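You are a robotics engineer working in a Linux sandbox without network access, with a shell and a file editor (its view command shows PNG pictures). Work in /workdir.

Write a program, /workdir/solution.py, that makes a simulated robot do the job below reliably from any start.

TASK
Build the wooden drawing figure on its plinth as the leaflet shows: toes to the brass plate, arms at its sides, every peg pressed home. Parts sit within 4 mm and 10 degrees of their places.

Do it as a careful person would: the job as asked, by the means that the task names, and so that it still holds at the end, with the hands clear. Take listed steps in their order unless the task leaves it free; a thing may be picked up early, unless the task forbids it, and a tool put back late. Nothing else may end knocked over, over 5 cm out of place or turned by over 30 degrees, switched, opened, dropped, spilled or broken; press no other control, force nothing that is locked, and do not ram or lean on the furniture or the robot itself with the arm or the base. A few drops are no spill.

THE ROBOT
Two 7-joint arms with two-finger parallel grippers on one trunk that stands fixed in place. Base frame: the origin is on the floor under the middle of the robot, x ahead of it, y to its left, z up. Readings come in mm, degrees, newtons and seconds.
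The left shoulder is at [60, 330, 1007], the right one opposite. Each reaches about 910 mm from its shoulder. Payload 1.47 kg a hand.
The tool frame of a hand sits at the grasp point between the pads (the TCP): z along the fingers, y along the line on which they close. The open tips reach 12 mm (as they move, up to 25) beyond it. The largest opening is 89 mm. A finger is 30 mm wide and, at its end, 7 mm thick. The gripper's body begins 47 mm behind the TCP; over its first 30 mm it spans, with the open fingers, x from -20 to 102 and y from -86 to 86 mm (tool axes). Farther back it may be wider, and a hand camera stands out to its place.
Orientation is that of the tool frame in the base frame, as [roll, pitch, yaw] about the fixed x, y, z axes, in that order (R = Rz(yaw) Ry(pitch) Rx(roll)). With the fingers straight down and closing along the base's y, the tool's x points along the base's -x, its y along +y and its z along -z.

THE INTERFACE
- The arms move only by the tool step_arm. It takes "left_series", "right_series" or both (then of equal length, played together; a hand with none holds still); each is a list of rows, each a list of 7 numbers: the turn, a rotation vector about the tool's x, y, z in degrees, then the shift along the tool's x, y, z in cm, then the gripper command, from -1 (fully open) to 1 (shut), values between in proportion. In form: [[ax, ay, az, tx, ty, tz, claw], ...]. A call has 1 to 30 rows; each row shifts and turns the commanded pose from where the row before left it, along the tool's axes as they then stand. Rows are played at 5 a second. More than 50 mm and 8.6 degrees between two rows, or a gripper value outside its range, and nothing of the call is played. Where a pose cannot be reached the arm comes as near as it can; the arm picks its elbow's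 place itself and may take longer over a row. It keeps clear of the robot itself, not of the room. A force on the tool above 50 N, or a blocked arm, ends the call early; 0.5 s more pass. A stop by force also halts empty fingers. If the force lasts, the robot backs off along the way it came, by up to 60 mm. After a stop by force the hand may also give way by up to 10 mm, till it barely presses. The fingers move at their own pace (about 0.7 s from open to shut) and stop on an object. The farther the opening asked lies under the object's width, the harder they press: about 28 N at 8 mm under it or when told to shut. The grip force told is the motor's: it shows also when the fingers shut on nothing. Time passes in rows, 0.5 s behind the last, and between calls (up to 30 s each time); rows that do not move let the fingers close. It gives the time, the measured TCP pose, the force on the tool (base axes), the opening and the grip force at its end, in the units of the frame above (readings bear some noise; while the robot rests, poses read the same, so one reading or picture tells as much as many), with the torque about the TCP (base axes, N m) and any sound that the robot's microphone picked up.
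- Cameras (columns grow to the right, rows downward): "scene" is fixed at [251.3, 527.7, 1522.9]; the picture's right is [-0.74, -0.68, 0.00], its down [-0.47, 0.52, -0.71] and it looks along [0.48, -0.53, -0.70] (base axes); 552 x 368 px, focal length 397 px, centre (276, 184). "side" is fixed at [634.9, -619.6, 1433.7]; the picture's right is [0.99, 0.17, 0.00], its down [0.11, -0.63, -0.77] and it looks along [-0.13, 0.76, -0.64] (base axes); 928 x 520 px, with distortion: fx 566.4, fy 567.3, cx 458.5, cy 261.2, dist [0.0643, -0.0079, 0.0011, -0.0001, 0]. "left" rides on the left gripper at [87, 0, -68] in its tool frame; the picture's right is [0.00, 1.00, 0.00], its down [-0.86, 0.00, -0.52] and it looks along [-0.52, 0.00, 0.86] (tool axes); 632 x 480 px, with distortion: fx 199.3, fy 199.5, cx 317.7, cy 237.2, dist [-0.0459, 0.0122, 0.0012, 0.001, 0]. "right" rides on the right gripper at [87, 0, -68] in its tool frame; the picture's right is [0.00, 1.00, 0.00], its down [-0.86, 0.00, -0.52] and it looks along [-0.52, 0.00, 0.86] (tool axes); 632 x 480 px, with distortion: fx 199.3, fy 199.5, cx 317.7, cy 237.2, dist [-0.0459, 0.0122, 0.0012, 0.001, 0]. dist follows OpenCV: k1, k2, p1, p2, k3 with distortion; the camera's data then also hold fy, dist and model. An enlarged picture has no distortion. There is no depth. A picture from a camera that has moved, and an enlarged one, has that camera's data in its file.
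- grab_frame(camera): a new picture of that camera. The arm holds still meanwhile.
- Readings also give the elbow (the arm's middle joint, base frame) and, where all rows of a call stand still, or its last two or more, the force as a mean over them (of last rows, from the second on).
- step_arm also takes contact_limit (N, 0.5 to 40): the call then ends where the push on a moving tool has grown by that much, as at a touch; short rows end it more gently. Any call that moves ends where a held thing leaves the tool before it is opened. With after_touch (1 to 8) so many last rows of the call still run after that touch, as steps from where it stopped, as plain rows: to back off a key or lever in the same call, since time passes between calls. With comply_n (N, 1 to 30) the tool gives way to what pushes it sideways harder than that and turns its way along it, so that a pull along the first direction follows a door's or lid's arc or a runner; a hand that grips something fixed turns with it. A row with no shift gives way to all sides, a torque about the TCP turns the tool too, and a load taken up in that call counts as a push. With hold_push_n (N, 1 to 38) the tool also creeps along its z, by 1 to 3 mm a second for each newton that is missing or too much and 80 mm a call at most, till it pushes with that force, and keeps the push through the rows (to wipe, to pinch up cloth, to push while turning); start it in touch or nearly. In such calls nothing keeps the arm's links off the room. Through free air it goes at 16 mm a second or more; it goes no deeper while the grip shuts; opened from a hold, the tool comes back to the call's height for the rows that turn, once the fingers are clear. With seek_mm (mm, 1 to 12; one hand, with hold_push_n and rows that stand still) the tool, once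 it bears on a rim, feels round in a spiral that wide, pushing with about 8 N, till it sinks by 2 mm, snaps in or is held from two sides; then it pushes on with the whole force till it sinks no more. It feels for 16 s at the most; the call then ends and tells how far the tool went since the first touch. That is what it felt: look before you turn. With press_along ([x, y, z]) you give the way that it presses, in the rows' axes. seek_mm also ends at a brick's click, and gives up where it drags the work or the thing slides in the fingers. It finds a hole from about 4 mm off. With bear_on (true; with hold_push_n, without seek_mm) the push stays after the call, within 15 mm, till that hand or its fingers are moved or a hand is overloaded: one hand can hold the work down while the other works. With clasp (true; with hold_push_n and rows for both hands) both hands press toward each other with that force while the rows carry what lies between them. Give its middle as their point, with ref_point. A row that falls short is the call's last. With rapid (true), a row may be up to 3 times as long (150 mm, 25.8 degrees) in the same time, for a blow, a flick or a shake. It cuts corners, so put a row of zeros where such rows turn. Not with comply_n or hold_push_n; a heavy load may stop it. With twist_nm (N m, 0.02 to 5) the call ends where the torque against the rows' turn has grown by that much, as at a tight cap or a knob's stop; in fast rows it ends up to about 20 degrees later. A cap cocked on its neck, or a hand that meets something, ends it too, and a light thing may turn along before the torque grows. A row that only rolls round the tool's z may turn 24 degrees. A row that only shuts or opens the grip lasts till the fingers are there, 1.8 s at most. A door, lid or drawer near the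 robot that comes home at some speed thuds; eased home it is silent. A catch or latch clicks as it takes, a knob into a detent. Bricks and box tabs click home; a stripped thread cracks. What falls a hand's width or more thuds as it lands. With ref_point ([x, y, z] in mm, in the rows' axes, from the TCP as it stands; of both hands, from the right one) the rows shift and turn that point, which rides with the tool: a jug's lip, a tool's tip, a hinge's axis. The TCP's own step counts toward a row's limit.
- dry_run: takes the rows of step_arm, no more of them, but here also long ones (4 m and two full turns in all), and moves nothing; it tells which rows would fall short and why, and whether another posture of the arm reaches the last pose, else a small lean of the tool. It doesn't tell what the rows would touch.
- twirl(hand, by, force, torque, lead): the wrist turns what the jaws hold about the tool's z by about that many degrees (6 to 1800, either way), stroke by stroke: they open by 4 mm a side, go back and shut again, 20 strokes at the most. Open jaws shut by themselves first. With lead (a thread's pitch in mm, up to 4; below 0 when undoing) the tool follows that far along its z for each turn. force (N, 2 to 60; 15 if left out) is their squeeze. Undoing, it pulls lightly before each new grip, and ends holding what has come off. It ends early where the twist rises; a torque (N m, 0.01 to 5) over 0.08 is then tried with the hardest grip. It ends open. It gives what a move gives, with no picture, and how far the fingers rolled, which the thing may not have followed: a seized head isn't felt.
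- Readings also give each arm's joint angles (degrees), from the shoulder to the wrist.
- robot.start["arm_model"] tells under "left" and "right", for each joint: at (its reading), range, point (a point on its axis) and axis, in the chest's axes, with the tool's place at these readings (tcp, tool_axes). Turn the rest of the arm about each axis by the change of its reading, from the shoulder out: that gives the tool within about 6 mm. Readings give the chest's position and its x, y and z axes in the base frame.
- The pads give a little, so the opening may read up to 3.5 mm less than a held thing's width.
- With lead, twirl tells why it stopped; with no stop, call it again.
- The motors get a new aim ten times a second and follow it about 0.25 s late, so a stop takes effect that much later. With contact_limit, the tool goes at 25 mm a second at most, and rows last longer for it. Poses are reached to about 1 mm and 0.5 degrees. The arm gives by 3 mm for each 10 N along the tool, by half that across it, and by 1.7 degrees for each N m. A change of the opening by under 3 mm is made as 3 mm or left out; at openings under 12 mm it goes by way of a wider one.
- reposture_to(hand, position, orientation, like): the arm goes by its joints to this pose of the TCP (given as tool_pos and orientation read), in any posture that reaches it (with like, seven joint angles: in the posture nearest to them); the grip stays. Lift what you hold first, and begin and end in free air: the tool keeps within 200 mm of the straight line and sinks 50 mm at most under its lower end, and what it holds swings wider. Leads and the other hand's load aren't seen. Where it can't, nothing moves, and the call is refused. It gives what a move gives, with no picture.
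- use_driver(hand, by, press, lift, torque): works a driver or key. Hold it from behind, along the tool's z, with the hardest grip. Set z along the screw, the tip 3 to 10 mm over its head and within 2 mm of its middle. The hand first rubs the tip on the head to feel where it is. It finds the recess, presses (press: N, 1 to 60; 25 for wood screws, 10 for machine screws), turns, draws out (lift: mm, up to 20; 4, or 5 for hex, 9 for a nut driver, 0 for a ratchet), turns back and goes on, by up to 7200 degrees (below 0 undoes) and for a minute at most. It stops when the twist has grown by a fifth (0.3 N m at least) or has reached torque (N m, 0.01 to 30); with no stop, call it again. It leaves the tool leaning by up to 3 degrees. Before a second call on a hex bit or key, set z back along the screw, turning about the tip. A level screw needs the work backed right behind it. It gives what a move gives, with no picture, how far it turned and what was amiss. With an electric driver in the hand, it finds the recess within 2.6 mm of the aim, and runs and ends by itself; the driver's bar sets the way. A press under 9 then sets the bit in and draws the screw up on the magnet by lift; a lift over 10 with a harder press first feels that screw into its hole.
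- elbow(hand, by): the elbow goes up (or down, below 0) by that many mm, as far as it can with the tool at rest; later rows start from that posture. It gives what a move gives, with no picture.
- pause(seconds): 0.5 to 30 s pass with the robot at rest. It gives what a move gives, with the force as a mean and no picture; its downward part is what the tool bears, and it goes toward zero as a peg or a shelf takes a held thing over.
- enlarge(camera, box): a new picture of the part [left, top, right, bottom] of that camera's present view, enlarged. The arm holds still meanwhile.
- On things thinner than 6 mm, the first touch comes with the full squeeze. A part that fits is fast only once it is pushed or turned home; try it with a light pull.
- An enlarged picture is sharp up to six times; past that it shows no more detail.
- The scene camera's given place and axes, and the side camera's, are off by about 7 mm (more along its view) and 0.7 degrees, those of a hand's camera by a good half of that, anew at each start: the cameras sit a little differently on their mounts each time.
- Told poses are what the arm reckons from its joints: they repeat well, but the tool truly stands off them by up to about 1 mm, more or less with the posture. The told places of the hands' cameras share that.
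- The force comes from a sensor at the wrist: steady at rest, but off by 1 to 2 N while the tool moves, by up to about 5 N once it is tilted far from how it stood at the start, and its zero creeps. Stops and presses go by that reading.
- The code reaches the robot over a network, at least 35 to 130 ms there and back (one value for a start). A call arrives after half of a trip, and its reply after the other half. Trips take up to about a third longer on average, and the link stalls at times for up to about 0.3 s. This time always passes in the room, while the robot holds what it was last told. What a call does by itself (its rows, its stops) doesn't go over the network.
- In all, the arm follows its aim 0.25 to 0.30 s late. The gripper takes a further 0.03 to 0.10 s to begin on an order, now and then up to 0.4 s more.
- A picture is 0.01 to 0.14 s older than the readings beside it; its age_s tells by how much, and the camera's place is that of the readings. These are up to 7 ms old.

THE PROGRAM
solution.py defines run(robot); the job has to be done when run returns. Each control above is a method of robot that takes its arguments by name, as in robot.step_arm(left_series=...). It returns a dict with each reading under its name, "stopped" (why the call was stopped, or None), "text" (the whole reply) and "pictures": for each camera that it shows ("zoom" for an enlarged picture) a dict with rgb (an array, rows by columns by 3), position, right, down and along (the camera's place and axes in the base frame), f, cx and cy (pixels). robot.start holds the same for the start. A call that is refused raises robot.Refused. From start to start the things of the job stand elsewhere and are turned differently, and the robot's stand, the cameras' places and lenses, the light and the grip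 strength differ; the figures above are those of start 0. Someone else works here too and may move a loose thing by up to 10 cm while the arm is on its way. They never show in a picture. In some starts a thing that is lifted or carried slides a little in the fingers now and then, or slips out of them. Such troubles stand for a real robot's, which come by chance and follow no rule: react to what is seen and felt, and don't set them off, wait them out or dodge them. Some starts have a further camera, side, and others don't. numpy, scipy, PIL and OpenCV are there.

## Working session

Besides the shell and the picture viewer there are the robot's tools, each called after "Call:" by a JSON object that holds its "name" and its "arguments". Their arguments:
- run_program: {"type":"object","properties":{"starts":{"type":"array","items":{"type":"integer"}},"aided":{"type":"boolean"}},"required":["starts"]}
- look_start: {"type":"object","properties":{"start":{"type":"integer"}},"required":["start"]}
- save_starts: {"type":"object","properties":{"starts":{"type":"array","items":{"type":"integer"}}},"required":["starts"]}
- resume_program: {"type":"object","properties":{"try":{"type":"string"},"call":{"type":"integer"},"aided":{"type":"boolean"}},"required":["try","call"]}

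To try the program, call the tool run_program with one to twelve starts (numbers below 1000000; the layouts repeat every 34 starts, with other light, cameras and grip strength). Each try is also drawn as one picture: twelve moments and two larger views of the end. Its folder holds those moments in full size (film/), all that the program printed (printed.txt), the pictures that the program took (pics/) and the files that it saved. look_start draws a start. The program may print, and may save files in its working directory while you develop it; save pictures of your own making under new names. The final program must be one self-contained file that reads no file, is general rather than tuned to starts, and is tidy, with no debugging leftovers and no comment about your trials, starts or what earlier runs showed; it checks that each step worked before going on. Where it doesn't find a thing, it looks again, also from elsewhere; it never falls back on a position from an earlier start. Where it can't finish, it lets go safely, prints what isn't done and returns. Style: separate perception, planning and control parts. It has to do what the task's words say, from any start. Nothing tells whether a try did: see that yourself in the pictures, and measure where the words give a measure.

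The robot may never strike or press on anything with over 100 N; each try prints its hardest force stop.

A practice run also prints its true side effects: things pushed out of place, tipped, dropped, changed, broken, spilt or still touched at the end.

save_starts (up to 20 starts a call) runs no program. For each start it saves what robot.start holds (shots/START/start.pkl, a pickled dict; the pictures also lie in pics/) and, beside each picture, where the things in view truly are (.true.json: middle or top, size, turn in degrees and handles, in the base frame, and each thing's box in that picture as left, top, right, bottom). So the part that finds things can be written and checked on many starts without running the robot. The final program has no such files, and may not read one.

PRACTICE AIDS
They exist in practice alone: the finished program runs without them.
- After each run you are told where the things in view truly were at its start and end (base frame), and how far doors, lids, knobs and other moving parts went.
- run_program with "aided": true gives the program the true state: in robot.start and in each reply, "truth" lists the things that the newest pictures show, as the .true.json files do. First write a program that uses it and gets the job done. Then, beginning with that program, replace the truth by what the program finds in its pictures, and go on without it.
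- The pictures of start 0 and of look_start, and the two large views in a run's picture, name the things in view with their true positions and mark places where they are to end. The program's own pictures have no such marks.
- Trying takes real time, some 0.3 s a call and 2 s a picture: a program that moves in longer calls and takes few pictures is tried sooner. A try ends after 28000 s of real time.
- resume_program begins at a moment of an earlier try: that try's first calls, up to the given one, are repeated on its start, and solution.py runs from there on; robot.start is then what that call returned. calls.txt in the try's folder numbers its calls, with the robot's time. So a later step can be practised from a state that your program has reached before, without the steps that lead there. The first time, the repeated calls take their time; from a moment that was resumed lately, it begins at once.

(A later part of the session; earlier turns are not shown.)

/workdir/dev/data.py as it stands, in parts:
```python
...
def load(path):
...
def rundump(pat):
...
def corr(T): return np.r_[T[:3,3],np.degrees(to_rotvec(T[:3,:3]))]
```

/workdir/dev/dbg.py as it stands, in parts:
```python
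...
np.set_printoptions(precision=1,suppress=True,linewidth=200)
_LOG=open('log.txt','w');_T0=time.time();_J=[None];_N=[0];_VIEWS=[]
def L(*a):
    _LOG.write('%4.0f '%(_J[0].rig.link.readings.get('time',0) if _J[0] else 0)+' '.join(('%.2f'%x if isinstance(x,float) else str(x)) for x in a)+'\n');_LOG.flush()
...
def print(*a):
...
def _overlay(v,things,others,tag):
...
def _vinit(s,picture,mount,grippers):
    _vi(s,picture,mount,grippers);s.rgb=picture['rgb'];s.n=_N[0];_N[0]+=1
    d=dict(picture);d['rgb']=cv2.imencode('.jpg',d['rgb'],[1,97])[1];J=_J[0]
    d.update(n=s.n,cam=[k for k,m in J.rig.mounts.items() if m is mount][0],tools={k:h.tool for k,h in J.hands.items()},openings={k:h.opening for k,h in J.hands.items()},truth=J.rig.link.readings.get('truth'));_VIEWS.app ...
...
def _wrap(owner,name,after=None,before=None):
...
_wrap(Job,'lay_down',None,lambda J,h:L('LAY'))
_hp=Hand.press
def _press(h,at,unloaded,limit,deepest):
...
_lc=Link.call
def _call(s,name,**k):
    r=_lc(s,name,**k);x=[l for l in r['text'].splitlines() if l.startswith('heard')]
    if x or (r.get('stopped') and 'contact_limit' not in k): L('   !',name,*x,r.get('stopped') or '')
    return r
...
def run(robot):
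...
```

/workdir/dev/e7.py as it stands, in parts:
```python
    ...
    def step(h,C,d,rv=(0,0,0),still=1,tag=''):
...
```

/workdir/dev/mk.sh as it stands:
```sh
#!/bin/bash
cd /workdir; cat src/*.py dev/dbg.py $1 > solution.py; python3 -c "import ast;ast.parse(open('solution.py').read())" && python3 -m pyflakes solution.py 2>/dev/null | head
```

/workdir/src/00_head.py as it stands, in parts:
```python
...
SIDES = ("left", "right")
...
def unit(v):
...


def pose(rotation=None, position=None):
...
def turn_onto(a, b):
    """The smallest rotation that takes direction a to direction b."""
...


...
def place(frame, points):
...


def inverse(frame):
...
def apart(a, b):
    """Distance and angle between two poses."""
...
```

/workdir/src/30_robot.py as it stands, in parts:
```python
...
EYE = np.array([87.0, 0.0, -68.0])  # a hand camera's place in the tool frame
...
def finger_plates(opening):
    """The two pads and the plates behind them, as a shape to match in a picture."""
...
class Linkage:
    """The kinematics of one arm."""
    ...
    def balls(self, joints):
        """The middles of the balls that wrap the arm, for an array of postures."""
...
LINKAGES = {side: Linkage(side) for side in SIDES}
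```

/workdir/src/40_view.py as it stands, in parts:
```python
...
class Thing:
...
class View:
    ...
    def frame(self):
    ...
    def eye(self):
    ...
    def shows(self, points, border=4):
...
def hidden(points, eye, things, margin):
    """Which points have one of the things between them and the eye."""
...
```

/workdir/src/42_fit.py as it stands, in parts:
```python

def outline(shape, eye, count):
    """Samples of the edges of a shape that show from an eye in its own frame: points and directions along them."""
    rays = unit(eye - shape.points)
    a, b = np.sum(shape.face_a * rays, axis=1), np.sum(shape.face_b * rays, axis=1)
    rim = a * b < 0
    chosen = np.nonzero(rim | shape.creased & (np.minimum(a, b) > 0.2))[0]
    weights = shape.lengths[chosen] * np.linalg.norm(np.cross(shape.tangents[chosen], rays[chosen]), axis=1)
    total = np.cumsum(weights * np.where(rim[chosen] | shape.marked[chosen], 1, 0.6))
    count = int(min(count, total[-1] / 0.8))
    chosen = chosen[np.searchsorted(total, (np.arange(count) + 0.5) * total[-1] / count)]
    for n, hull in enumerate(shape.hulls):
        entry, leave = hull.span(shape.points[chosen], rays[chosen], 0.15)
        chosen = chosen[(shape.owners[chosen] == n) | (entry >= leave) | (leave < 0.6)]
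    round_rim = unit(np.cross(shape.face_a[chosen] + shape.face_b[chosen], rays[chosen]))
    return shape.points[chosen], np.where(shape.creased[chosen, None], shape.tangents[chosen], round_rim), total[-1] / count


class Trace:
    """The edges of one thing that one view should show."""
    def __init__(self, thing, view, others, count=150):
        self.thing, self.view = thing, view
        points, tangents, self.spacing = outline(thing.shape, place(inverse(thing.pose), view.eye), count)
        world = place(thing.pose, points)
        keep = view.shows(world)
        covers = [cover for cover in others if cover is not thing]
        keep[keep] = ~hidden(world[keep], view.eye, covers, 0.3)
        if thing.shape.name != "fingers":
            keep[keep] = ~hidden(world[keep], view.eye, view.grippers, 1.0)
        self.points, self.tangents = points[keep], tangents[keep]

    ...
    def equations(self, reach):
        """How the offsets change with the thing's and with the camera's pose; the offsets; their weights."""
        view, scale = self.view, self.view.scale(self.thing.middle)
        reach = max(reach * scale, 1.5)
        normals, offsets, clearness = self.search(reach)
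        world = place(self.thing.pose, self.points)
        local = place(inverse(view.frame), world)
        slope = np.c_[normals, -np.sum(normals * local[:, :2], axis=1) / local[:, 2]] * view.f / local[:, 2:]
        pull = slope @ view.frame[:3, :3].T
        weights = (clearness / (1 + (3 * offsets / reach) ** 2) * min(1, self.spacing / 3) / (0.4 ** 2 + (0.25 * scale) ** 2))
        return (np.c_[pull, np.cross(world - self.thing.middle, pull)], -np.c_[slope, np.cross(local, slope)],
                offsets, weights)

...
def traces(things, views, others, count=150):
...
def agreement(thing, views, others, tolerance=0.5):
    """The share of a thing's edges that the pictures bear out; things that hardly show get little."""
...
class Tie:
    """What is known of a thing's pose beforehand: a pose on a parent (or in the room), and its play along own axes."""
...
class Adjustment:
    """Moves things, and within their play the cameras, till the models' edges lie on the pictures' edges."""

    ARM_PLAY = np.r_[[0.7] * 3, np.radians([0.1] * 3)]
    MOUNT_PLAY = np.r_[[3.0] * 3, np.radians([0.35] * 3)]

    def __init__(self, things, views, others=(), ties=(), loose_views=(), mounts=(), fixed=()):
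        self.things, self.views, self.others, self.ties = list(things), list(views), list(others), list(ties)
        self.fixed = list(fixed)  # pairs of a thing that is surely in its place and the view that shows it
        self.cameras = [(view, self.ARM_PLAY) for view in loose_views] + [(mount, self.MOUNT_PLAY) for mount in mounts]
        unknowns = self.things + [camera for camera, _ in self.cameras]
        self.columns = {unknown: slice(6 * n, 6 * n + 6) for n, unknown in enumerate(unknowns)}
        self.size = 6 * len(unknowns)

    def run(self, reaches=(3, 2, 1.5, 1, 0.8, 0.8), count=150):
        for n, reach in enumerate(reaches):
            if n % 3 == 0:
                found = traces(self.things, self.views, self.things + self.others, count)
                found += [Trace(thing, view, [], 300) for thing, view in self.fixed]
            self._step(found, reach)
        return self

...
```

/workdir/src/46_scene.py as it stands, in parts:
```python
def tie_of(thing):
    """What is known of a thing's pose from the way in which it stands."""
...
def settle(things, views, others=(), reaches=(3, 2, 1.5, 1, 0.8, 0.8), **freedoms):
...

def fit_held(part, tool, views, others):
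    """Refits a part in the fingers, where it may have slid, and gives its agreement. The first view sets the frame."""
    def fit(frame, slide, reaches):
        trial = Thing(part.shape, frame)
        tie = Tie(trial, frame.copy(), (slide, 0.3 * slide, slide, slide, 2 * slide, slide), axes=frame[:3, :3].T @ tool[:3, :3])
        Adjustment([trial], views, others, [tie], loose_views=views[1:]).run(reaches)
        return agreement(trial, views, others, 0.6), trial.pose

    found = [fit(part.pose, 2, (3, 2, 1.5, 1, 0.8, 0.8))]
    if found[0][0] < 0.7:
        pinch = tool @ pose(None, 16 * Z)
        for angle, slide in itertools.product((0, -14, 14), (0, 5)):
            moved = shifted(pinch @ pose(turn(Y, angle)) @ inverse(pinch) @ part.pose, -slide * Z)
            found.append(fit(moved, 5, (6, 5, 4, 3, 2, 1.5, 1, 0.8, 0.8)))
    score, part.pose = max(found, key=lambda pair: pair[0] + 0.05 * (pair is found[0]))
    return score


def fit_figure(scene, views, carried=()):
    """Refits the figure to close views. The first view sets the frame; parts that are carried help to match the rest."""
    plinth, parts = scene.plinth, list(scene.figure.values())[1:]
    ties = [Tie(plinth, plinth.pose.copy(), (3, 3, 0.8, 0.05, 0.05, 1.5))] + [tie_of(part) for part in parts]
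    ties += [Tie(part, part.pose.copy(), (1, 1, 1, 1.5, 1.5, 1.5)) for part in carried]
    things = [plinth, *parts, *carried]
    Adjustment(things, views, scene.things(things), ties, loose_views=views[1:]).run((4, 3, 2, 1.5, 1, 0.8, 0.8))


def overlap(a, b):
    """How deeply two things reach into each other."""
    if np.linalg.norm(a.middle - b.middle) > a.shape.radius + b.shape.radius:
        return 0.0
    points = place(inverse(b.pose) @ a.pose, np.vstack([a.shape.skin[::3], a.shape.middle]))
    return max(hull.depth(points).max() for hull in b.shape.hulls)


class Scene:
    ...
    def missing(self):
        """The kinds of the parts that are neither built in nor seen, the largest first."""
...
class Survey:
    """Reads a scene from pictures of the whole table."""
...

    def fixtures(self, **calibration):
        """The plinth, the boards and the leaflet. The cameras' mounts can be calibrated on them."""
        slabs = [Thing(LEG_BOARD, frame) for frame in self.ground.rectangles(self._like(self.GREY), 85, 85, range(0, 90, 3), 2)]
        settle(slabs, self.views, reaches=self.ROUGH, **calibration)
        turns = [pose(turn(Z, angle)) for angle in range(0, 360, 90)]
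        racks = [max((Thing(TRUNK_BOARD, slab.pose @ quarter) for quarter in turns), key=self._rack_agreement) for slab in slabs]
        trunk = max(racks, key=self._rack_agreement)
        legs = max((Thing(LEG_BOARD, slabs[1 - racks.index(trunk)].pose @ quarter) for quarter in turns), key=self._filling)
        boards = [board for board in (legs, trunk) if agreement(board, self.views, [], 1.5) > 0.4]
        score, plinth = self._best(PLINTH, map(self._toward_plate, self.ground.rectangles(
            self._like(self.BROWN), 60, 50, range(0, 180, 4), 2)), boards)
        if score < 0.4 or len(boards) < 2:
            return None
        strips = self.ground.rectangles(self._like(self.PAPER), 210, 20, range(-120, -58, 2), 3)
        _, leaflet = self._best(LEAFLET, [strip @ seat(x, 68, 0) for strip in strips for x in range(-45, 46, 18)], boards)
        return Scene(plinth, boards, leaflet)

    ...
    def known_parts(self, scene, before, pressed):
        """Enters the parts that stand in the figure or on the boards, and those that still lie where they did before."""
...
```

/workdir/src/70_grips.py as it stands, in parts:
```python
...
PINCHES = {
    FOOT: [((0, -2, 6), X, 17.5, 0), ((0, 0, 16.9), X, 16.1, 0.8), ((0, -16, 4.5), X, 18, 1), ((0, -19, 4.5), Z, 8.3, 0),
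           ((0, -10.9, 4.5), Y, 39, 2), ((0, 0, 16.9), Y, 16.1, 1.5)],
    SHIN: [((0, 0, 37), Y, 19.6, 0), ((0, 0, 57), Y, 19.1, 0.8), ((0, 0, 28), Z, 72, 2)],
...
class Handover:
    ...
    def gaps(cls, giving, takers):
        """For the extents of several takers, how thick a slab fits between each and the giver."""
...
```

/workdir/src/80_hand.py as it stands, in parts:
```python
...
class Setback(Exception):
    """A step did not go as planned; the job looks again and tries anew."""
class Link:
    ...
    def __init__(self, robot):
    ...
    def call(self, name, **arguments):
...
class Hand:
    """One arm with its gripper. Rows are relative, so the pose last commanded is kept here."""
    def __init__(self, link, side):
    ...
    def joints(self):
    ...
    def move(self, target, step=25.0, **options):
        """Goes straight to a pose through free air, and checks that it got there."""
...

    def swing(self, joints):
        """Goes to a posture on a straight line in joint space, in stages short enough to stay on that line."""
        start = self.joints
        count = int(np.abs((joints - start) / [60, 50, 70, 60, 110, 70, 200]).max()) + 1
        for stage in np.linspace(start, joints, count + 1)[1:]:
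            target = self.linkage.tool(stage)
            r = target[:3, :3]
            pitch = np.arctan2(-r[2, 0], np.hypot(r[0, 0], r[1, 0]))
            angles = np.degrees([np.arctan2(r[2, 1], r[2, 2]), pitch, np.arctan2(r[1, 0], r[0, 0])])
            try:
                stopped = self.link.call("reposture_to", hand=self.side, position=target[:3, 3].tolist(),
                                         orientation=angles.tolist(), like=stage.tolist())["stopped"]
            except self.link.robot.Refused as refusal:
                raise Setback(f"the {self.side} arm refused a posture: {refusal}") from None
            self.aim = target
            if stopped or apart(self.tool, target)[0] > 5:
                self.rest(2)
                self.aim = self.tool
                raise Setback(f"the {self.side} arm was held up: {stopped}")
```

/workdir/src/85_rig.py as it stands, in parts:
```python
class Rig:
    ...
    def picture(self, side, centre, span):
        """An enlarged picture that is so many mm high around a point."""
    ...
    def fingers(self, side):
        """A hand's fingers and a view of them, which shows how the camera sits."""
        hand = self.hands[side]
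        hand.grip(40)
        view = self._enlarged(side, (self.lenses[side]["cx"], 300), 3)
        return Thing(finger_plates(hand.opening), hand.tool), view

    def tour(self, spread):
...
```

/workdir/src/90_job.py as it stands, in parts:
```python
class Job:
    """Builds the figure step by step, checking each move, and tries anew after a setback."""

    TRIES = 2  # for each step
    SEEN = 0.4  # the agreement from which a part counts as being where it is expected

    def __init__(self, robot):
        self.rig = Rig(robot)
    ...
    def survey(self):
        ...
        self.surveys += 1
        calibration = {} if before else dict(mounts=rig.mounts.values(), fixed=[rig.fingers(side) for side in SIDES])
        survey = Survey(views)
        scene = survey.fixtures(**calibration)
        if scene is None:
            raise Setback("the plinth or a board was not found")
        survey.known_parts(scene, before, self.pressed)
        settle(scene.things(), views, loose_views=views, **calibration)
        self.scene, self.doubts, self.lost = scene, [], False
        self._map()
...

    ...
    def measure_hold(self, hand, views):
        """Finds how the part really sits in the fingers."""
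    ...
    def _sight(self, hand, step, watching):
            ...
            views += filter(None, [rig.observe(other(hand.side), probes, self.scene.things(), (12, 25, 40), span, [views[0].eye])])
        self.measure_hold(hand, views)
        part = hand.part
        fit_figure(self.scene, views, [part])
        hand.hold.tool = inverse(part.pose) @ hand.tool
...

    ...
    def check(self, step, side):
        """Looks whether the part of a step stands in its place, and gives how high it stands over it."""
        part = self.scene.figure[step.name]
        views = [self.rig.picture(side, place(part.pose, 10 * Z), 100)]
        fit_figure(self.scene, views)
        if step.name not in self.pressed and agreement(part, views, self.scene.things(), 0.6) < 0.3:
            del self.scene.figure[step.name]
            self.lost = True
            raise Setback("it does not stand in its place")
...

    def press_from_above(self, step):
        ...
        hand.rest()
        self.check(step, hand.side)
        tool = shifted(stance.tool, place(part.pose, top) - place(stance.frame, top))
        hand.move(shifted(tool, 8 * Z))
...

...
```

```bash
cd /workdir; python3 - <<'EOF'
import re
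def sub(f,a,b,n=1):
    s=open(f).read();assert s.count(a)>=1,(f,a);open(f,'w').write(s.replace(a,b) if n==0 else s.replace(a,b,n))
F='src/42_fit.py'
sub(F,'''def outline(shape, eye, count):
    """Samples of the edges of a shape that show from an eye in its own frame: points and directions along them."""
    rays = unit(eye - shape.points)
    a, b = np.sum(shape.face_a * rays, axis=1), np.sum(shape.face_b * rays, axis=1)
    rim = a * b < 0
    chosen = np.nonzero(rim | shape.creased & (np.minimum(a, b) > 0.2))[0]
''','''def outline(shape, eye, count, in_view=None):
    """Samples of the edges of a shape that show from an eye in its own frame: points, directions and their spacing."""
    rays = unit(eye - shape.points)
    a, b = np.sum(shape.face_a * rays, axis=1), np.sum(shape.face_b * rays, axis=1)
    rim = a * b < 0
    chosen = np.nonzero(rim | shape.creased & (np.minimum(a, b) > 0.2))[0]
    if in_view is not None:
        chosen = chosen[in_view(shape.points[chosen])]
    if len(chosen) < 6:
        return np.zeros((0, 3)), np.zeros((0, 3)), 1.0
''')
sub(F,'count = int(min(count, total[-1] / 0.8))','count = int(min(count, total[-1] / 0.8 + 1))')
sub(F,'''        points, tangents, self.spacing = outline(thing.shape, place(inverse(thing.pose), view.eye), count)
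        world = place(thing.pose, points)
        keep = view.shows(world)
        covers = [cover for cover in others if cover is not thing]
        keep[keep] = ~hidden(world[keep], view.eye, covers, 0.3)
''','''        points, tangents, self.spacing = outline(thing.shape, place(inverse(thing.pose), view.eye), count,
                                                 lambda points: view.shows(place(thing.pose, points)))
        world = place(thing.pose, points)
        keep = ~hidden(world, view.eye, [cover for cover in others if cover is not thing], 0.3)
''')
sub(F,'''        weights = (clearness / (1 + (3 * offsets / reach) ** 2) * min(1, self.spacing / 3) / (0.4 ** 2 + (0.25 * scale) ** 2))
''','''        share = min(1, self.spacing / 3, 30 / len(self))  # neighbouring samples have much the same errors
        weights = share * clearness / (1 + (3 * offsets / reach) ** 2) / (0.4 ** 2 + (0.25 * scale) ** 2)
''')
sub(F,'''    ARM_PLAY = np.r_[[0.7] * 3, np.radians([0.1] * 3)]''','''    ARM_PLAY = np.r_[[1.0] * 3, np.radians([0.12] * 3)]''')
sub(F,'''    def __init__(self, things, views, others=(), ties=(), loose_views=(), mounts=(), fixed=()):
        self.things, self.views, self.others, self.ties = list(things), list(views), list(others), list(ties)
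        self.fixed = list(fixed)  # pairs of a thing that is surely in its place and the view that shows it
        self.cameras = [(view, self.ARM_PLAY) for view in loose_views] + [(mount, self.MOUNT_PLAY) for mount in mounts]
        unknowns = self.things + [camera for camera, _ in self.cameras]
''','''    def __init__(self, things, views, others=(), ties=(), loose_views=(), landmarks=(), fingers=()):
        """Landmarks are matched but stay put. With fingers, each with its own view, the cameras' mounts are fitted too."""
        self.shown, self.views, self.fingers = [*things, *landmarks], list(views), list(fingers)
        self.covers = self.shown + [thing for thing in others if thing not in self.shown]
        self.things = [*things, *(tie.thing for tie, _ in fingers)]
        self.ties = [*ties, *(tie for tie, _ in fingers)]
        self.cameras = [(view, self.ARM_PLAY) for view in loose_views] + [(view.mount, self.MOUNT_PLAY) for _, view in fingers]
        unknowns = self.things + [camera for camera, _ in self.cameras]
''')
sub(F,'''                found = traces(self.things, self.views, self.things + self.others, count)
                found += [Trace(thing, view, [], 300) for thing, view in self.fixed]
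''','''                found = traces(self.shown, self.views, self.covers, count)
                found += [Trace(tie.thing, view, [], 300) for tie, view in self.fingers]
''')
F='src/85_rig.py'
sub(F,'''        """A hand's fingers and a view of them, which shows how the camera sits."""''','''        """A hand's fingers and a view of them, which shows how the camera sits, though hardly how far off."""''')
sub(F,'''        return Thing(finger_plates(hand.opening), hand.tool), view
''','''        plates = Thing(finger_plates(hand.opening), hand.tool)
        return Tie(plates, hand.tool, (0.3, 0.3, 3, 0.1, 0.1, 0.1), axes=turn_onto(Z, 20 * Z - EYE)), view
''')
F='src/90_job.py'
sub(F,'''        calibration = {} if before else dict(mounts=rig.mounts.values(), fixed=[rig.fingers(side) for side in SIDES])
        survey = Survey(views)
        scene = survey.fixtures(**calibration)
''','''        fingers = [] if before else [rig.fingers(side) for side in SIDES]
        survey = Survey(views)
        scene = survey.fixtures(fingers)
''')
sub(F,'''        settle(scene.things(), views, loose_views=views, **calibration)
''','''        settle(scene.things([scene.leaflet]), views, loose_views=views, fingers=fingers)
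''')
F='src/46_scene.py'
sub(F,'''    def fixtures(self, **calibration):
        """The plinth, the boards and the leaflet. The cameras' mounts can be calibrated on them."""''','''    def fixtures(self, fingers):
        """The plinth, the boards and the leaflet. With views of the fingers, the cameras' mounts are fitted too."""''')
sub(F,'reaches=self.ROUGH, **calibration)','reaches=self.ROUGH, fingers=fingers)')
s=open(F).read()
a=s.index('def fit_figure(');b=s.index('def overlap(')
s=s[:a]+'''def fit_figure(scene, views, carried=()):
    """Refits the figure, and parts that are carried over it, to close views. The first view sets the frame."""
    plinth, parts = scene.plinth, list(scene.figure.values())[1:]
    things = [plinth, *parts, *carried]
    for view in views[1:]:
        align(view, things, scene.things())
    ties = [Tie(plinth, plinth.pose.copy(), (1.5, 1.5, 0.4, 0.05, 0.05, 1))] + [tie_of(part) for part in parts]
    ties += [Tie(part, part.pose.copy(), (1, 1, 1, 1.5, 1.5, 1.5)) for part in carried]
    Adjustment(things, views, scene.things(), ties, loose_views=views[1:]).run((4, 3, 2.5, 2, 1.5, 1.2, 1, 0.8, 0.8))


def align(view, landmarks, others):
    """Fits a view to things whose places are known."""
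    Adjustment([], [view], others, loose_views=[view], landmarks=landmarks).run((5, 4, 3, 2.5, 2, 1.5))


'''+s[b:]
open(F,'w').write(s)
sub(F,'''def fit_held(part, tool, views, others):
    """Refits a part in the fingers, where it may have slid, and gives its agreement. The first view sets the frame."""''','''def fit_held(part, tool, views, others):
    """Refits a part in the fingers, where it may have slid, and gives its agreement. The first view sets the frame."""''')
F='src/90_job.py'
sub(F,'''        self.measure_hold(hand, views)
        part = hand.part
''','''        self.measure_hold(hand, views[:1])
        part = hand.part
''')
sub(F,'''        views = [self.rig.picture(side, place(part.pose, 10 * Z), 100)]
        fit_figure(self.scene, views)
''','''        views = [self.rig.picture(side, place(part.pose, 10 * Z), 100)]
        rest = [thing for thing in self.scene.figure.values() if thing is not part]
        align(views[0], rest, self.scene.things())
        settle([part], views, self.scene.things(), loose_views=views, landmarks=rest)
''')
sub(F,'''        self.check(step, hand.side)
        tool =''','''        fit_figure(scene, [rig.picture(hand.side, place(part.pose, top - 15 * Z), 110)])
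        tool =''')
sub('src/70_grips.py','((0, -19, 4.5), Z, 8.3, 0),\n           ((0, -10.9','((0, -19, 4.5), Z, 8.3, 0),\n           ((0, -24, 4.5), Z, 8.3, 0.3), ((0, -10.9')
F='src/80_hand.py'
s=open(F).read()
a=s.index('    def swing(');
s=s[:a]+'''    def swing(self, joints):
        """Goes to a posture on a straight line in joint space, in stages short enough to stay on that line."""
        start = self.joints
        count = int(np.abs((joints - start) / [60, 50, 70, 60, 110, 70, 200]).max()) + 1
        for stage in np.linspace(start, joints, count + 1)[1:]:
            try:
                self._reposture(stage)
            except self.link.robot.Refused:
                here = self.joints
                for posture in np.linspace(here, stage, int(np.abs(stage - here).max() / 12) + 2)[1:]:
                    self.move(self.linkage.tool(posture))

    def _reposture(self, joints):
        target = self.linkage.tool(joints)
        r = target[:3, :3]
        pitch = np.arctan2(-r[2, 0], np.hypot(r[0, 0], r[1, 0]))
        angles = np.degrees([np.arctan2(r[2, 1], r[2, 2]), pitch, np.arctan2(r[1, 0], r[0, 0])])
        stopped = self.link.call("reposture_to", hand=self.side, position=target[:3, 3].tolist(),
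                                 orientation=angles.tolist(), like=joints.tolist())["stopped"]
        self.aim = target
        if stopped or apart(self.tool, target)[0] > 5:
            self.rest(2)
            self.aim = self.tool
            raise Setback(f"the {self.side} arm was held up: {stopped}")

'''
open(F,'w').write(s)
F='dev/dbg.py'
sub(F,'''    r=_lc(s,name,**k);x=''','''    try: r=_lc(s,name,**k)
    except Exception as e:
        H=_J[0].hands;L('   REFUSED',name,e,k.get('hand'),np.array(k.get('like',0)),H['left'].joints,H['right'].joints,'gap %.0f'%gaps(LINKAGES['left'].balls(H['left'].joints),Linkage.RADII,LINKAGES['right'].balls(H['right'].joints),Linkage.RADII).min());raise
    if name=='reposture_to' and np.abs(_J[0].hands[k['hand']].joints-k['like']).max()>12: L('   posture off',_J[0].hands[k['hand']].joints-k['like'])
    x=''')
sub(F,'''_hp=Hand.press''','''def _a_check(r,p,t,J,step,side):
    part=J.scene.figure[step.name];L('check',step.name,'dz %.1f'%r,'v',_N[0]-1,'%.2f'%agreement(part,[_LASTV[0]],J.scene.things(),.6),'cam',_LASTV[0].correction[:3,3]);_overlay(_LASTV[0],list(J.scene.figure.values()),J.scene.things(),'check')
_wrap(Job,'check',_a_check)
_hp=Hand.press''')
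sub(F,"s.n=_N[0];_N[0]+=1","s.n=_N[0];_N[0]+=1;_LASTV[0]=s")
sub(F,"_VIEWS=[]\n","_VIEWS=[];_LASTV=[None]\n")
EOF
cat > dev/c8.py <<'EOF'
exec(open('/workdir/dev/load.py').read())
good={'left':[2.27,4.09,1.82,0.05,-0.52,0.37],'right':[-3.42,-2.02,-4.11,-0.09,0.45,-0.06]}
d,mounts,view=rundump('024')
for m in mounts.values(): m.correction=np.eye(4)
V=[view(n) for n in range(8)];fingers=[]
for n in (8,9):
    v=view(n);T=v.raw['tools'][v.side];fingers.append((Tie(Thing(finger_plates(v.raw['openings'][v.side]),T.copy()),T,(.3,.3,3,.1,.1,.1),axes=turn_onto(Z,20*Z-EYE)),v))
S=Survey(V);sc=S.fixtures(fingers);print([(corr(mounts[s].correction)-good[s]) for s in SIDES])
S.known_parts(sc,None,{'plinth'});settle(sc.things([sc.leaflet]),V,loose_views=V,fingers=fingers)
print([(corr(mounts[s].correction)-good[s]) for s in SIDES],[t.pose[:3,3] for t in sc.things()[:3]],sc.missing())
EOF
python3 dev/c8.py
```

```text
[array([ 0.05, -0.55,  1.33, -0.01, -0.03, -0.33]), array([-0.08,  0.42,  2.21,  0.16,  0.16, -0.07])]
[array([-0.23, -0.71,  0.6 ,  0.02,  0.03, -0.17]), array([-0.03,  1.03,  2.04,  0.19,  0.  , -0.01])] [array([609.89, -37.87, 739.81]), array([607.87, 184.54, 740.03]), array([ 628.64, -212.61,  740.18])] []
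```

```bash
cd /workdir; sed -i 's/TRIES = 2 /TRIES = 3 /' src/90_job.py; dev/mk.sh
```

```text
(no output)
```

Call:
{"name": "run_program", "arguments": {"starts": [14], "aided": true}}

```text
start 14: the program ran to its end; ended at 978 s after 685 calls; force stops 0; side effects: none; picture: runs/025_start14/film.png
truly, at the start (base frame, mm): figure plinth middle [609.0, -38.0, 749.0], turned -165.0 degrees; wooden pelvis middle [625.0, -173.0, 770.0], turned -86.0 degrees; wooden arm middle [691.0, -178.0, 840.0], turned 94.0 degrees; wooden arm middle [696.0, -237.0, 840.0], turned -86.0 degrees; wooden foot middle [551.0, 227.0, 764.0], turned -94.0 degrees; wooden shin middle [610.0, 223.0, 785.0], turned -94.0 degrees; wooden thigh middle [665.0, 220.0, 786.0], turned -94.0 degrees; wooden foot middle [546.0, 147.0, 764.0], turned -94.0 degrees; wooden shin middle [660.0, 140.0, 785.0], turned -94.0 degrees; wooden thigh middle [605.0, 143.0, 786.0], turned -94.0 degrees; waist ball middle [566.0, -162.0, 763.0], turned -86.0 degrees; wooden chest piece middle [631.0, -257.0, 784.0], turned -86.0 degrees; wooden neck middle [570.0, -217.0, 760.0], turned -86.0 degrees; wooden head middle [574.0, -272.0, 771.0], turned -86.0 degrees; leg board middle [607.0, 183.0, 748.0], turned -94.0 degrees; figure leaflet middle [832.0, 180.0, 873.0], turned -90.0 degrees
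truly, at the end (base frame, mm): figure plinth middle [609.0, -38.0, 749.0], turned -165.0 degrees; wooden pelvis middle [609.0, -38.0, 923.0], turned 15.0 degrees; wooden arm middle [693.0, -179.0, 840.0], turned 95.0 degrees; wooden arm middle [697.0, -237.0, 840.0], turned -86.0 degrees; wooden foot middle [591.0, -32.0, 765.0], turned -166.0 degrees; wooden shin middle [625.0, -34.0, 808.0], turned -120.0 degrees; wooden thigh middle [625.0, -34.0, 873.0], turned -134.0 degrees; wooden foot middle [622.0, -24.0, 765.0], turned -165.0 degrees; wooden shin middle [594.0, -42.0, 808.0], turned -105.0 degrees; wooden thigh middle [593.0, -42.0, 873.0], turned -62.0 degrees; waist ball middle [568.0, -162.0, 763.0], turned -86.0 degrees; wooden chest piece middle [633.0, -257.0, 784.0], turned -86.0 degrees; wooden neck middle [571.0, -216.0, 760.0], turned -86.0 degrees; wooden head middle [575.0, -271.0, 771.0], turned -86.0 degrees
foot: its peg did not find the hole
foot: its peg did not find the hole
shin: the left arm was held up: stopped (left hand): the held thing left the tool; the commanded pose is now the measured one
thigh: its peg did not find the hole
pelvis: no snap was heard
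pelvis: no snap was heard
pelvis: no snap was heard
Not done: pelvis, waist ball, chest, neck, left arm, right arm, head.
```

```bash
cd /workdir; cut -c1-200 runs/025_start14/log.txt | head -150
```

```text
  53 surveyed cpu 8 missing [] plinth [609.8 -37.9] -165.3 leaflet [833. 181.] -90
  53 PLAN foot lean 1 [551. 228. 764.] left direct cost 2.70 w 16.10 open 32.10 tilt 15 cpu 1
  68 recheck foot 0.78 [ 0.1 -0.6  0.1] [ 0.3 -0.   0.4] v 10
  74 creep left [ 0.2 -0.6  0.9] F [-0.2 -0.3  0.5] 
  75 shut left 16.70
  78 held foot 0.81 [-1.  -0.2  0.6] [0.1 0.  0. ] v [11]
  78 placing ('left', 1.5, array([ 0.1, -0.3, -1. ]))
  85 creep left [0.1 0.3 0.4] F [-0.1  0.  -0.2] 
  92 held foot 0.69 [-1.1  0.1  0.7] [ 0.4 -2.7  0.2] v [12]
  92 figure [-0.5 -0.5 -0.1] [ 0.   0.  -0.1] ['0.78', '0.74'] dev [-0.5 -0.5 -0.1] [ 0.   0.  -0.1] v [12, 13] cam [-2.4 -0.8 -0.3]
  94 creep left [-0.1 -0.  -0.7] F [-0.5  0.3 -0.2] 
  94 held foot 0.70 [-0.2 -0.3 -0.3] [-0.2  0.1  0. ] v [14]
  94 figure [0.  0.2 0.1] [0.  0.  0.1] ['0.75', '0.75'] dev [0.  0.2 0.1] [0.  0.  0.1] v [14, 15] cam [-2.2 -0.9 -0.7]
  98 creep left [-0.3 -0.9  6.1] F [0.4 0.1 0. ] stopped in row 3 (left hand): the force on the tool changed by as much as was asked; the commanded pose now lies on the row's line, as far along as the
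 100 creep left [ 0.  -0.2  0.2] F [-0.1 -0.4  0. ] 
 100 held foot 0.70 [-0.1 -0.2 -0.3] [-0.2  0.3 -0.2] v [16]
 100 figure [-0.  -0.1  0. ] [0.  0.  0.1] ['0.75', '0.74'] dev [-0.  -0.1  0. ] [0.  0.  0.1] v [16, 17] cam [-2.2 -0.7 -0.7]
 104 creep left [0.9 0.2 6.1] F [0.2 0.4 0.1] stopped in row 5 (left hand): the force on the tool changed by as much as was asked; the commanded pose now lies on the row's line, as far along as the to
 106 creep left [-0.  -0.4  0.6] F [-0.2 -0.2  0.4] 
 106 held foot 0.67 [0.1 0.1 0.1] [ 0.3  0.3 -0.2] v [18]
 106 figure [ 0.1 -0.1  0. ] [0.  0.  0.1] ['0.76', '0.72'] dev [ 0.1 -0.1  0. ] [0.  0.  0.1] v [18, 19] cam [-2.1 -0.8 -0.6]
 110 creep left [-0.3 -0.   5.9] F [-0.4  0.  -0.5] stopped in row 5 (left hand): the force on the tool changed by as much as was asked; the commanded pose now lies on the row's line, as far along as 
 112 creep left [ 0.1  0.8 -0.5] F [0.3 0.  0.2] 
 112 held foot 0.69 [ 0.4 -0.1 -0. ] [ 0.   0.2 -0.2] v [20]
 112 figure [-0.2  0.1  0.1] [ 0.  0. -0.] ['0.76', '0.74'] dev [-0.2  0.1  0.1] [ 0.  0. -0.] v [20, 21] cam [-2.2 -0.7 -0.7]
 116 creep left [ 0.  -0.9  6.1] F [-0.1 -0.1  0.2] stopped in row 5 (left hand): the force on the tool changed by as much as was asked; the commanded pose now lies on the row's line, as far along as 
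 117 >> foot: its peg did not find the hole
 118 LAY
 132 creep left [-0.5 -0.1  1.2] F [-0.3 -0.6  0.7] 
 147   match foot 0.67 [593. 347. 753.] [593. 347. 751.] lean 17 [22, 23]
 147 PLAN foot lean 1 [546. 148. 764.] left direct cost 2.81 w 16.10 open 32.10 tilt 15 cpu 1
 154 recheck foot 0.82 [-1.5 -0.9  0.3] [0.5 0.  0.1] v 24
 160 creep left [-0.6  0.8  0.3] F [-0.1 -0.3  0.2] 
 161 shut left 17.20
 164 held foot 0.75 [ 0.7  0.1 -0.1] [-0.2  2.4 -0.1] v [25]
 164 placing ('left', 1.5, array([ 0.1, -0.3, -1. ]))
 173 creep left [-0.  -0.4 -0.2] F [-0.4 -0.3 -0.6] 
 177 held foot 0.78 [-0.4 -0.2  0.6] [-0.5 -0.8 -0. ] v [26]
 177 figure [-1.   1.2 -0.2] [-0. -0. -0.] ['0.84', '0.75'] dev [-1.   1.2 -0.2] [-0. -0. -0.] v [26, 27] cam [ 1.   0.2 -1.6]
 179 creep left [ 0.3 -0.3  0.2] F [ 0.   0.  -0.1] 
 179 held foot 0.78 [ 0.3 -0.1 -0.5] [-0.3  0.1 -0.1] v [28]
 179 figure [ 0.  -0.3 -0. ] [-0. -0. -0.] ['0.85', '0.73'] dev [ 0.  -0.3 -0. ] [-0. -0. -0.] v [28, 29] cam [ 1.   0.1 -1.6]
 183 creep left [0.2 0.6 5.7] F [ 0.1 -1.   0.2] stopped in row 5 (left hand): the force on the tool changed by as much as was asked; the commanded pose now lies on the row's line, as far along as the
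 185 creep left [-0.3 -0.3 -0. ] F [ 0.1 -0.4 -0.2] 
 185 held foot 0.77 [ 0.5  0.  -0.6] [-0.1  0.2 -0. ] v [30]
 185 figure [0.1 0.  0. ] [-0. -0. -0.] ['0.86', '0.73'] dev [0.1 0.  0. ] [-0. -0. -0.] v [30, 31] cam [ 1.   0.2 -1.9]
 189 creep left [-0.2 -0.1 -0. ] F [ 0.1 -0.1  0.7] stopped in row 6 (left hand): the force on the tool changed by as much as was asked; the commanded pose now lies on the row's line, as far along as 
 195    ! step_arm heard: snap 
 197 press True 4.7:3 4.5:6 4.1:9 4.1:12 3.9:16 1.2:16* 1.2:0 lat 2.3 [ 0.2 -0.5]
 199 check right foot dz 0.1 v 32 0.77 cam [ 1.2  0.2 -1.9]
 199 >> right foot: pressed home
 199 PLAN foot lean 17 [593. 347. 751.] left direct cost 4.74 w 16.10 open 32.10 tilt 17 cpu 1
 205 recheck foot 0.76 [-1.  -0.6  0.3] [-0.8  0.9 -1.4] v 33
 209 creep left [-0.3 -0.7  0.3] F [-0.3 -0.3  0.2] 
 210 shut left 13.60
 213 held foot 0.61 [ 1.1 -0.5 -0.8] [ 0.4 -2.  -1. ] v [34]
 213 placing ('left', 1.7, array([ 0.,  0., -1.]))
 223 creep left [-0.1 -0.9  0.5] F [-0.3  0.2 -0.1] 
 232 held foot 0.73 [ 0.  -0.4 -0.2] [ 0.5  0.4 -0.4] v [35]
 232 figure [ 1.  -0.  -0.2] [-0.1 -1.1 -0.2] ['0.81', '0.79', '0.74'] dev [-0.2 -0.3 -0. ] [-0.6 -1.1  0.4] v [35, 36] cam [-2.5 -0.1 -2. ]
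 234 creep left [-0.7 -0.  -0.4] F [0.  0.1 0.1] 
 234 held foot 0.73 [ 1.1  0.4 -0.4] [ 0.1  0.3 -0.7] v [37]
 234 figure [ 0.  -0.  -0.1] [ 0.1  0.1 -0. ] ['0.80', '0.78', '0.73'] dev [-0.1 -0.3  0. ] [-0.5 -1.   0.1] v [37, 38] cam [-2.5 -0.5 -1.5]
 238 creep left [-0.2 -0.4  5.1] F [-0.2  0.4 -0.1] stopped in row 5 (left hand): the force on the tool changed by as much as was asked; the commanded pose now lies on the row's line, as far along as 
 240 creep left [ 0.5  0.4 -0.7] F [0.1 0.2 0.2] 
 240 held foot 0.73 [ 0.1 -0.3 -0.8] [-0.1 -0.1 -1.1] v [39]
 240 figure [-0.3  0.1 -0.1] [-0.  0. -0.] ['0.80', '0.77', '0.73'] dev [-0.2 -0.3 -0. ] [-0.6 -1.   0.1] v [39, 40] cam [-2.7 -0.4 -1.8]
 244 creep left [ 0.  -0.5  5.9] F [ 0.  -0.1 -0.1] stopped in row 5 (left hand): the force on the tool changed by as much as was asked; the commanded pose now lies on the row's line, as far along as 
 246 creep left [-0.2  0.3 -0.3] F [-0.1  0.3  0.1] 
 246 held foot 0.72 [ 0.5  0.2 -0.2] [ 0.1 -0.6 -0.7] v [41]
 246 figure [ 0.1 -0.2  0. ] [ 0.1  0.3 -0.3] ['0.80', '0.78', '0.72'] dev [-0.2 -0.3  0. ] [-0.5 -0.7 -0.2] v [41, 42] cam [-2.8 -0.2 -1.6]
 250 creep left [0.4 0.1 5.7] F [-0.3  0.1  0. ] stopped in row 5 (left hand): the force on the tool changed by as much as was asked; the commanded pose now lies on the row's line, as far along as the
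 252 creep left [0.2 0.3 0.7] F [ 0.5  0.2 -0.2] 
 252 held foot 0.72 [ 0.6  0.1 -0.5] [ 0.   0.4 -1.1] v [43]
 252 figure [-0.1 -0.   0.1] [ 0.1  0.  -0.2] ['0.80', '0.79', '0.71'] dev [-0.2 -0.3  0. ] [-0.4 -0.7 -0.4] v [43, 44] cam [-2.6 -0.1 -1.7]
 256 creep left [0.3 0.1 5.6] F [-0.5  0.2 -0.1] stopped in row 6 (left hand): the force on the tool changed by as much as was asked; the commanded pose now lies on the row's line, as far along as the
 257 >> foot: its peg did not find the hole
 258 LAY
 273 creep left [-0.2 -0.3 -0.2] F [0.2 0.3 0.9] 
 287   match foot 0.73 [593. 347. 751.] [585. 352. 748.] lean 94 [45, 46]
 287 PLAN foot lean 94 [585. 352. 748.] left HANDOVER cost 16.90 w 39.00 open 55.00 tilt 5 cpu 1
 294 recheck foot 0.69 [-0.3  0.1  0.2] [ 1.5  0.7 -0.8] v 47
 298 creep left [-0.7 -0.7  0.8] F [-0.4  0.  -0.3] 
 299 shut left 38.70
 302 held foot 0.74 [-0.5 -1.   0.4] [-2.  -1.1  1.1] v [48]
 302 placing None
 302 HANDOVER [589.   4. 859.] w 16.10 gap 2.57
 315 held foot 0.73 [ 1.6  1.6 -1.9] [ 0.2  0.4 -1.3] v [49, 50]
 317 held foot 0.77 [ 0.7  0.4 -1. ] [0.4 0.2 0.7] v [51, 52]
 319 handed left
 319 placing None
 319 HANDOVER [588.   9. 862.] w 16.10 gap 3.14
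 329    posture off [-17.5  -0.1  17.4   0.    0.8   0.3  -0.5]
 330 held foot 0.75 [ 1.3  0.4 -1. ] [ 0.8  2.  -0.6] v [53, 54]
 332 held foot 0.74 [-0.5  0.2 -0.1] [-0.  -0.4  0. ] v [55, 56]
 334 creep right [-0.5 -0.3 -0.1] F [ 0.  -0.6 -0.3] 
 335 shut right 16.70
 338 held foot 0.65 [-0.9  0.4 -0.1] [-0.  -2.1  1.2] v [57]
 338 handed right
 338 placing ('right', 3.2, array([ 0.2, -0.9, -0.5]))
 349 creep right [-0.5  0.1 -0.2] F [-0.6  0.   0.1] 
 356    REFUSED reposture_to it found no way there; nothing moved left [ -31.2   46.4   82.5  168.4 -136.1   95.8   41.6] [-24.   11.9  55.2 161.9 -98.8  98.8  24.1] [ 57.8  73.6 -24.2  44.5 -28.6  98
 365 held foot 0.75 [ 0.9 -0.9 -0.6] [-1.4 -0.  -1.1] v [58]
 365 figure [1.  0.9 0.4] [ 0.6  0.3 -1.3] ['0.74', '0.75', '0.75'] dev [ 0.3 -0.2  0.2] [ 0.2 -0.4 -1.5] v [58, 59] cam [ 0.6  1.3 -0.1]
 367 creep right [ 0.2 -0.   0.7] F [ 0.2 -0.6  0.1] 
 367 held foot 0.74 [ 1.3 -0.2 -1.4] [ 0.2 -0.5  0.5] v [60]
 367 figure [ 0.  -0.1  0.2] [0.  0.3 1.3] ['0.75', '0.79', '0.63'] dev [ 0.2 -0.2  0.2] [ 0.2 -0.1 -0.2] v [60, 61] cam [ 0.7  1.5 -0.1]
 372 creep right [-0.5  1.   0.8] F [-0.3  0.   0.5] stopped in row 7 (right hand): the force on the tool changed by as much as was asked; the commanded pose now lies on the row's line, as far along a
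 376    ! step_arm heard: snap 
 378 press True 5.4:4 5.4:8 5.2:10 5.1:13 3.8:15* 3.8:2 lat 2.6 [ 0.5 -0.9]
 380 check left foot dz 0.1 v 62 0.67 cam [0.5 1.1 0.3]
 380 >> left foot: pressed home
 380 PLAN shin lean 0 [610. 224. 785.] left direct cost 1.58 w 19.60 open 35.60 tilt 15 cpu 5
 402 recheck shin 0.80 [ 0.4 -1.   0.2] [-0.2 -0.2 -0.4] v 63
 407 creep left [-0.5  0.1 -0.8] F [0.2 0.4 0.1] 
 408 shut left 18.70
 411 held shin 0.85 [0.7 0.2 0. ] [-0.8  0.7 -0.1] v [64]
 411 placing ('left', 1.4, array([ 0.2, -0.2, -1. ]))
 418 creep left [0.4 0.5 0.3] F [-0.4  0.2  0. ] 
 425 held shin 0.75 [-0.2 -0.5 -0.5] [-0.1 -0.2  0.2] v [65]
 425 figure [-0.6 -1.  -0.2] [-0.1 -0.6  2. ] ['0.69', '0.73', '0.81'] dev [-0.1 -0.3  0.3] [-0.5 -0.3  0.4] v [65, 66] cam [ 1.2 -1.8 -1.5]
 427 creep left [ 0.3 -0.2  0.2] F [-0.3  0.2 -0.1] 
 427 held shin 0.75 [-0.2  0.6  0.1] [ 0.1 -0.   0.2] v [67]
 427 figure [ 0.  -0.  -0.2] [ 0.2 -0.3  2.8] ['0.67', '0.71', '0.80'] dev [-0.1  0.1  0.4] [-0.3 -0.5  2.9] v [67, 68] cam [ 1.4 -2.1 -1.6]
 431 creep left [-0.  -0.1 -0.1] F [ 0.6 -0.4  0.4] 
 436    ! step_arm heard: snap 
 437 press True 4.6:2 4.5:5 4.4:9 4.3:13 3.7:15* 3.7:-1 lat 1.7 [-0.2  0. ]
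 440 check right shin dz 0.2 v 69 0.83 cam [ 1.4 -2.3 -1.3]
 440 >> right shin: pressed home
 440 PLAN shin lean 1 [660. 141. 786.] left direct cost 1.73 w 19.60 open 35.60 tilt 16 cpu 2
 450 recheck shin 0.85 [-1.4  0.3 -0.2] [ 0.4 -0.3  0.7] v 70
 456 creep left [ 0.4 -0.4 -0.3] F [ 0.5  0.  -0.1] 
 457 shut left 18.70
 460 held shin 0.75 [-0.4 -0.3  1.6] [-0.3  2.8  0.1] v [71]
 460 placing ('left', 1.4, array([ 0.3, -0. , -1. ]))
 470    posture off [ -0.1   9.4  -4.8 -20.3   3.5  23.2  54.9]
 470    ! reposture_to heard: thud stopped (left hand): the held thing left the tool; the commanded pose is now the measured one
 471 >> shin: the left arm was held up: stopped (left hand): the held thing left the tool; the commanded pose is now the measured one
 534   match shin 0.68 [609.  23. 749.] [608.  23. 748.] lean 89 [80, 81]
 534 surveyed cpu 10 missing [] plinth [609.9 -37.9] -165.4 leaflet [834. 180.] -90
 534 PLAN shin lean 89 [608.  23. 748.] left MOVE cost 15.13 w 72.28 open 88.28 tilt 0 cpu 1
 549 recheck shin 0.91 [-0.  -0.1  0.6] [-0.5  3.1 -0.9] v 82
 553 creep left [-0.1  0.4 -0.1] F [ 0.1 -0.1 -0.5] 
 555 shut left 72.40
 558 LAY
 566 creep left [-0.7  1.2 -0.9] F [-0.4 -0.4 -0.3] 
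 577   match shin 0.81 [593. 348. 749.] [593. 348. 748.] lean 85 [83, 84]
 577 PLAN shin lean 85 [593. 348. 748.] left direct cost 4.49 w 19.60 open 35.60 tilt 40 cpu 1
 585 recheck shin 0.88 [-0.1  0.1  0.3] [-0.2  1.7 -0.3] v 85
 589 creep left [ 0.7 -0.2  0.5] F [-0.2 -0.1  0.3] 
```

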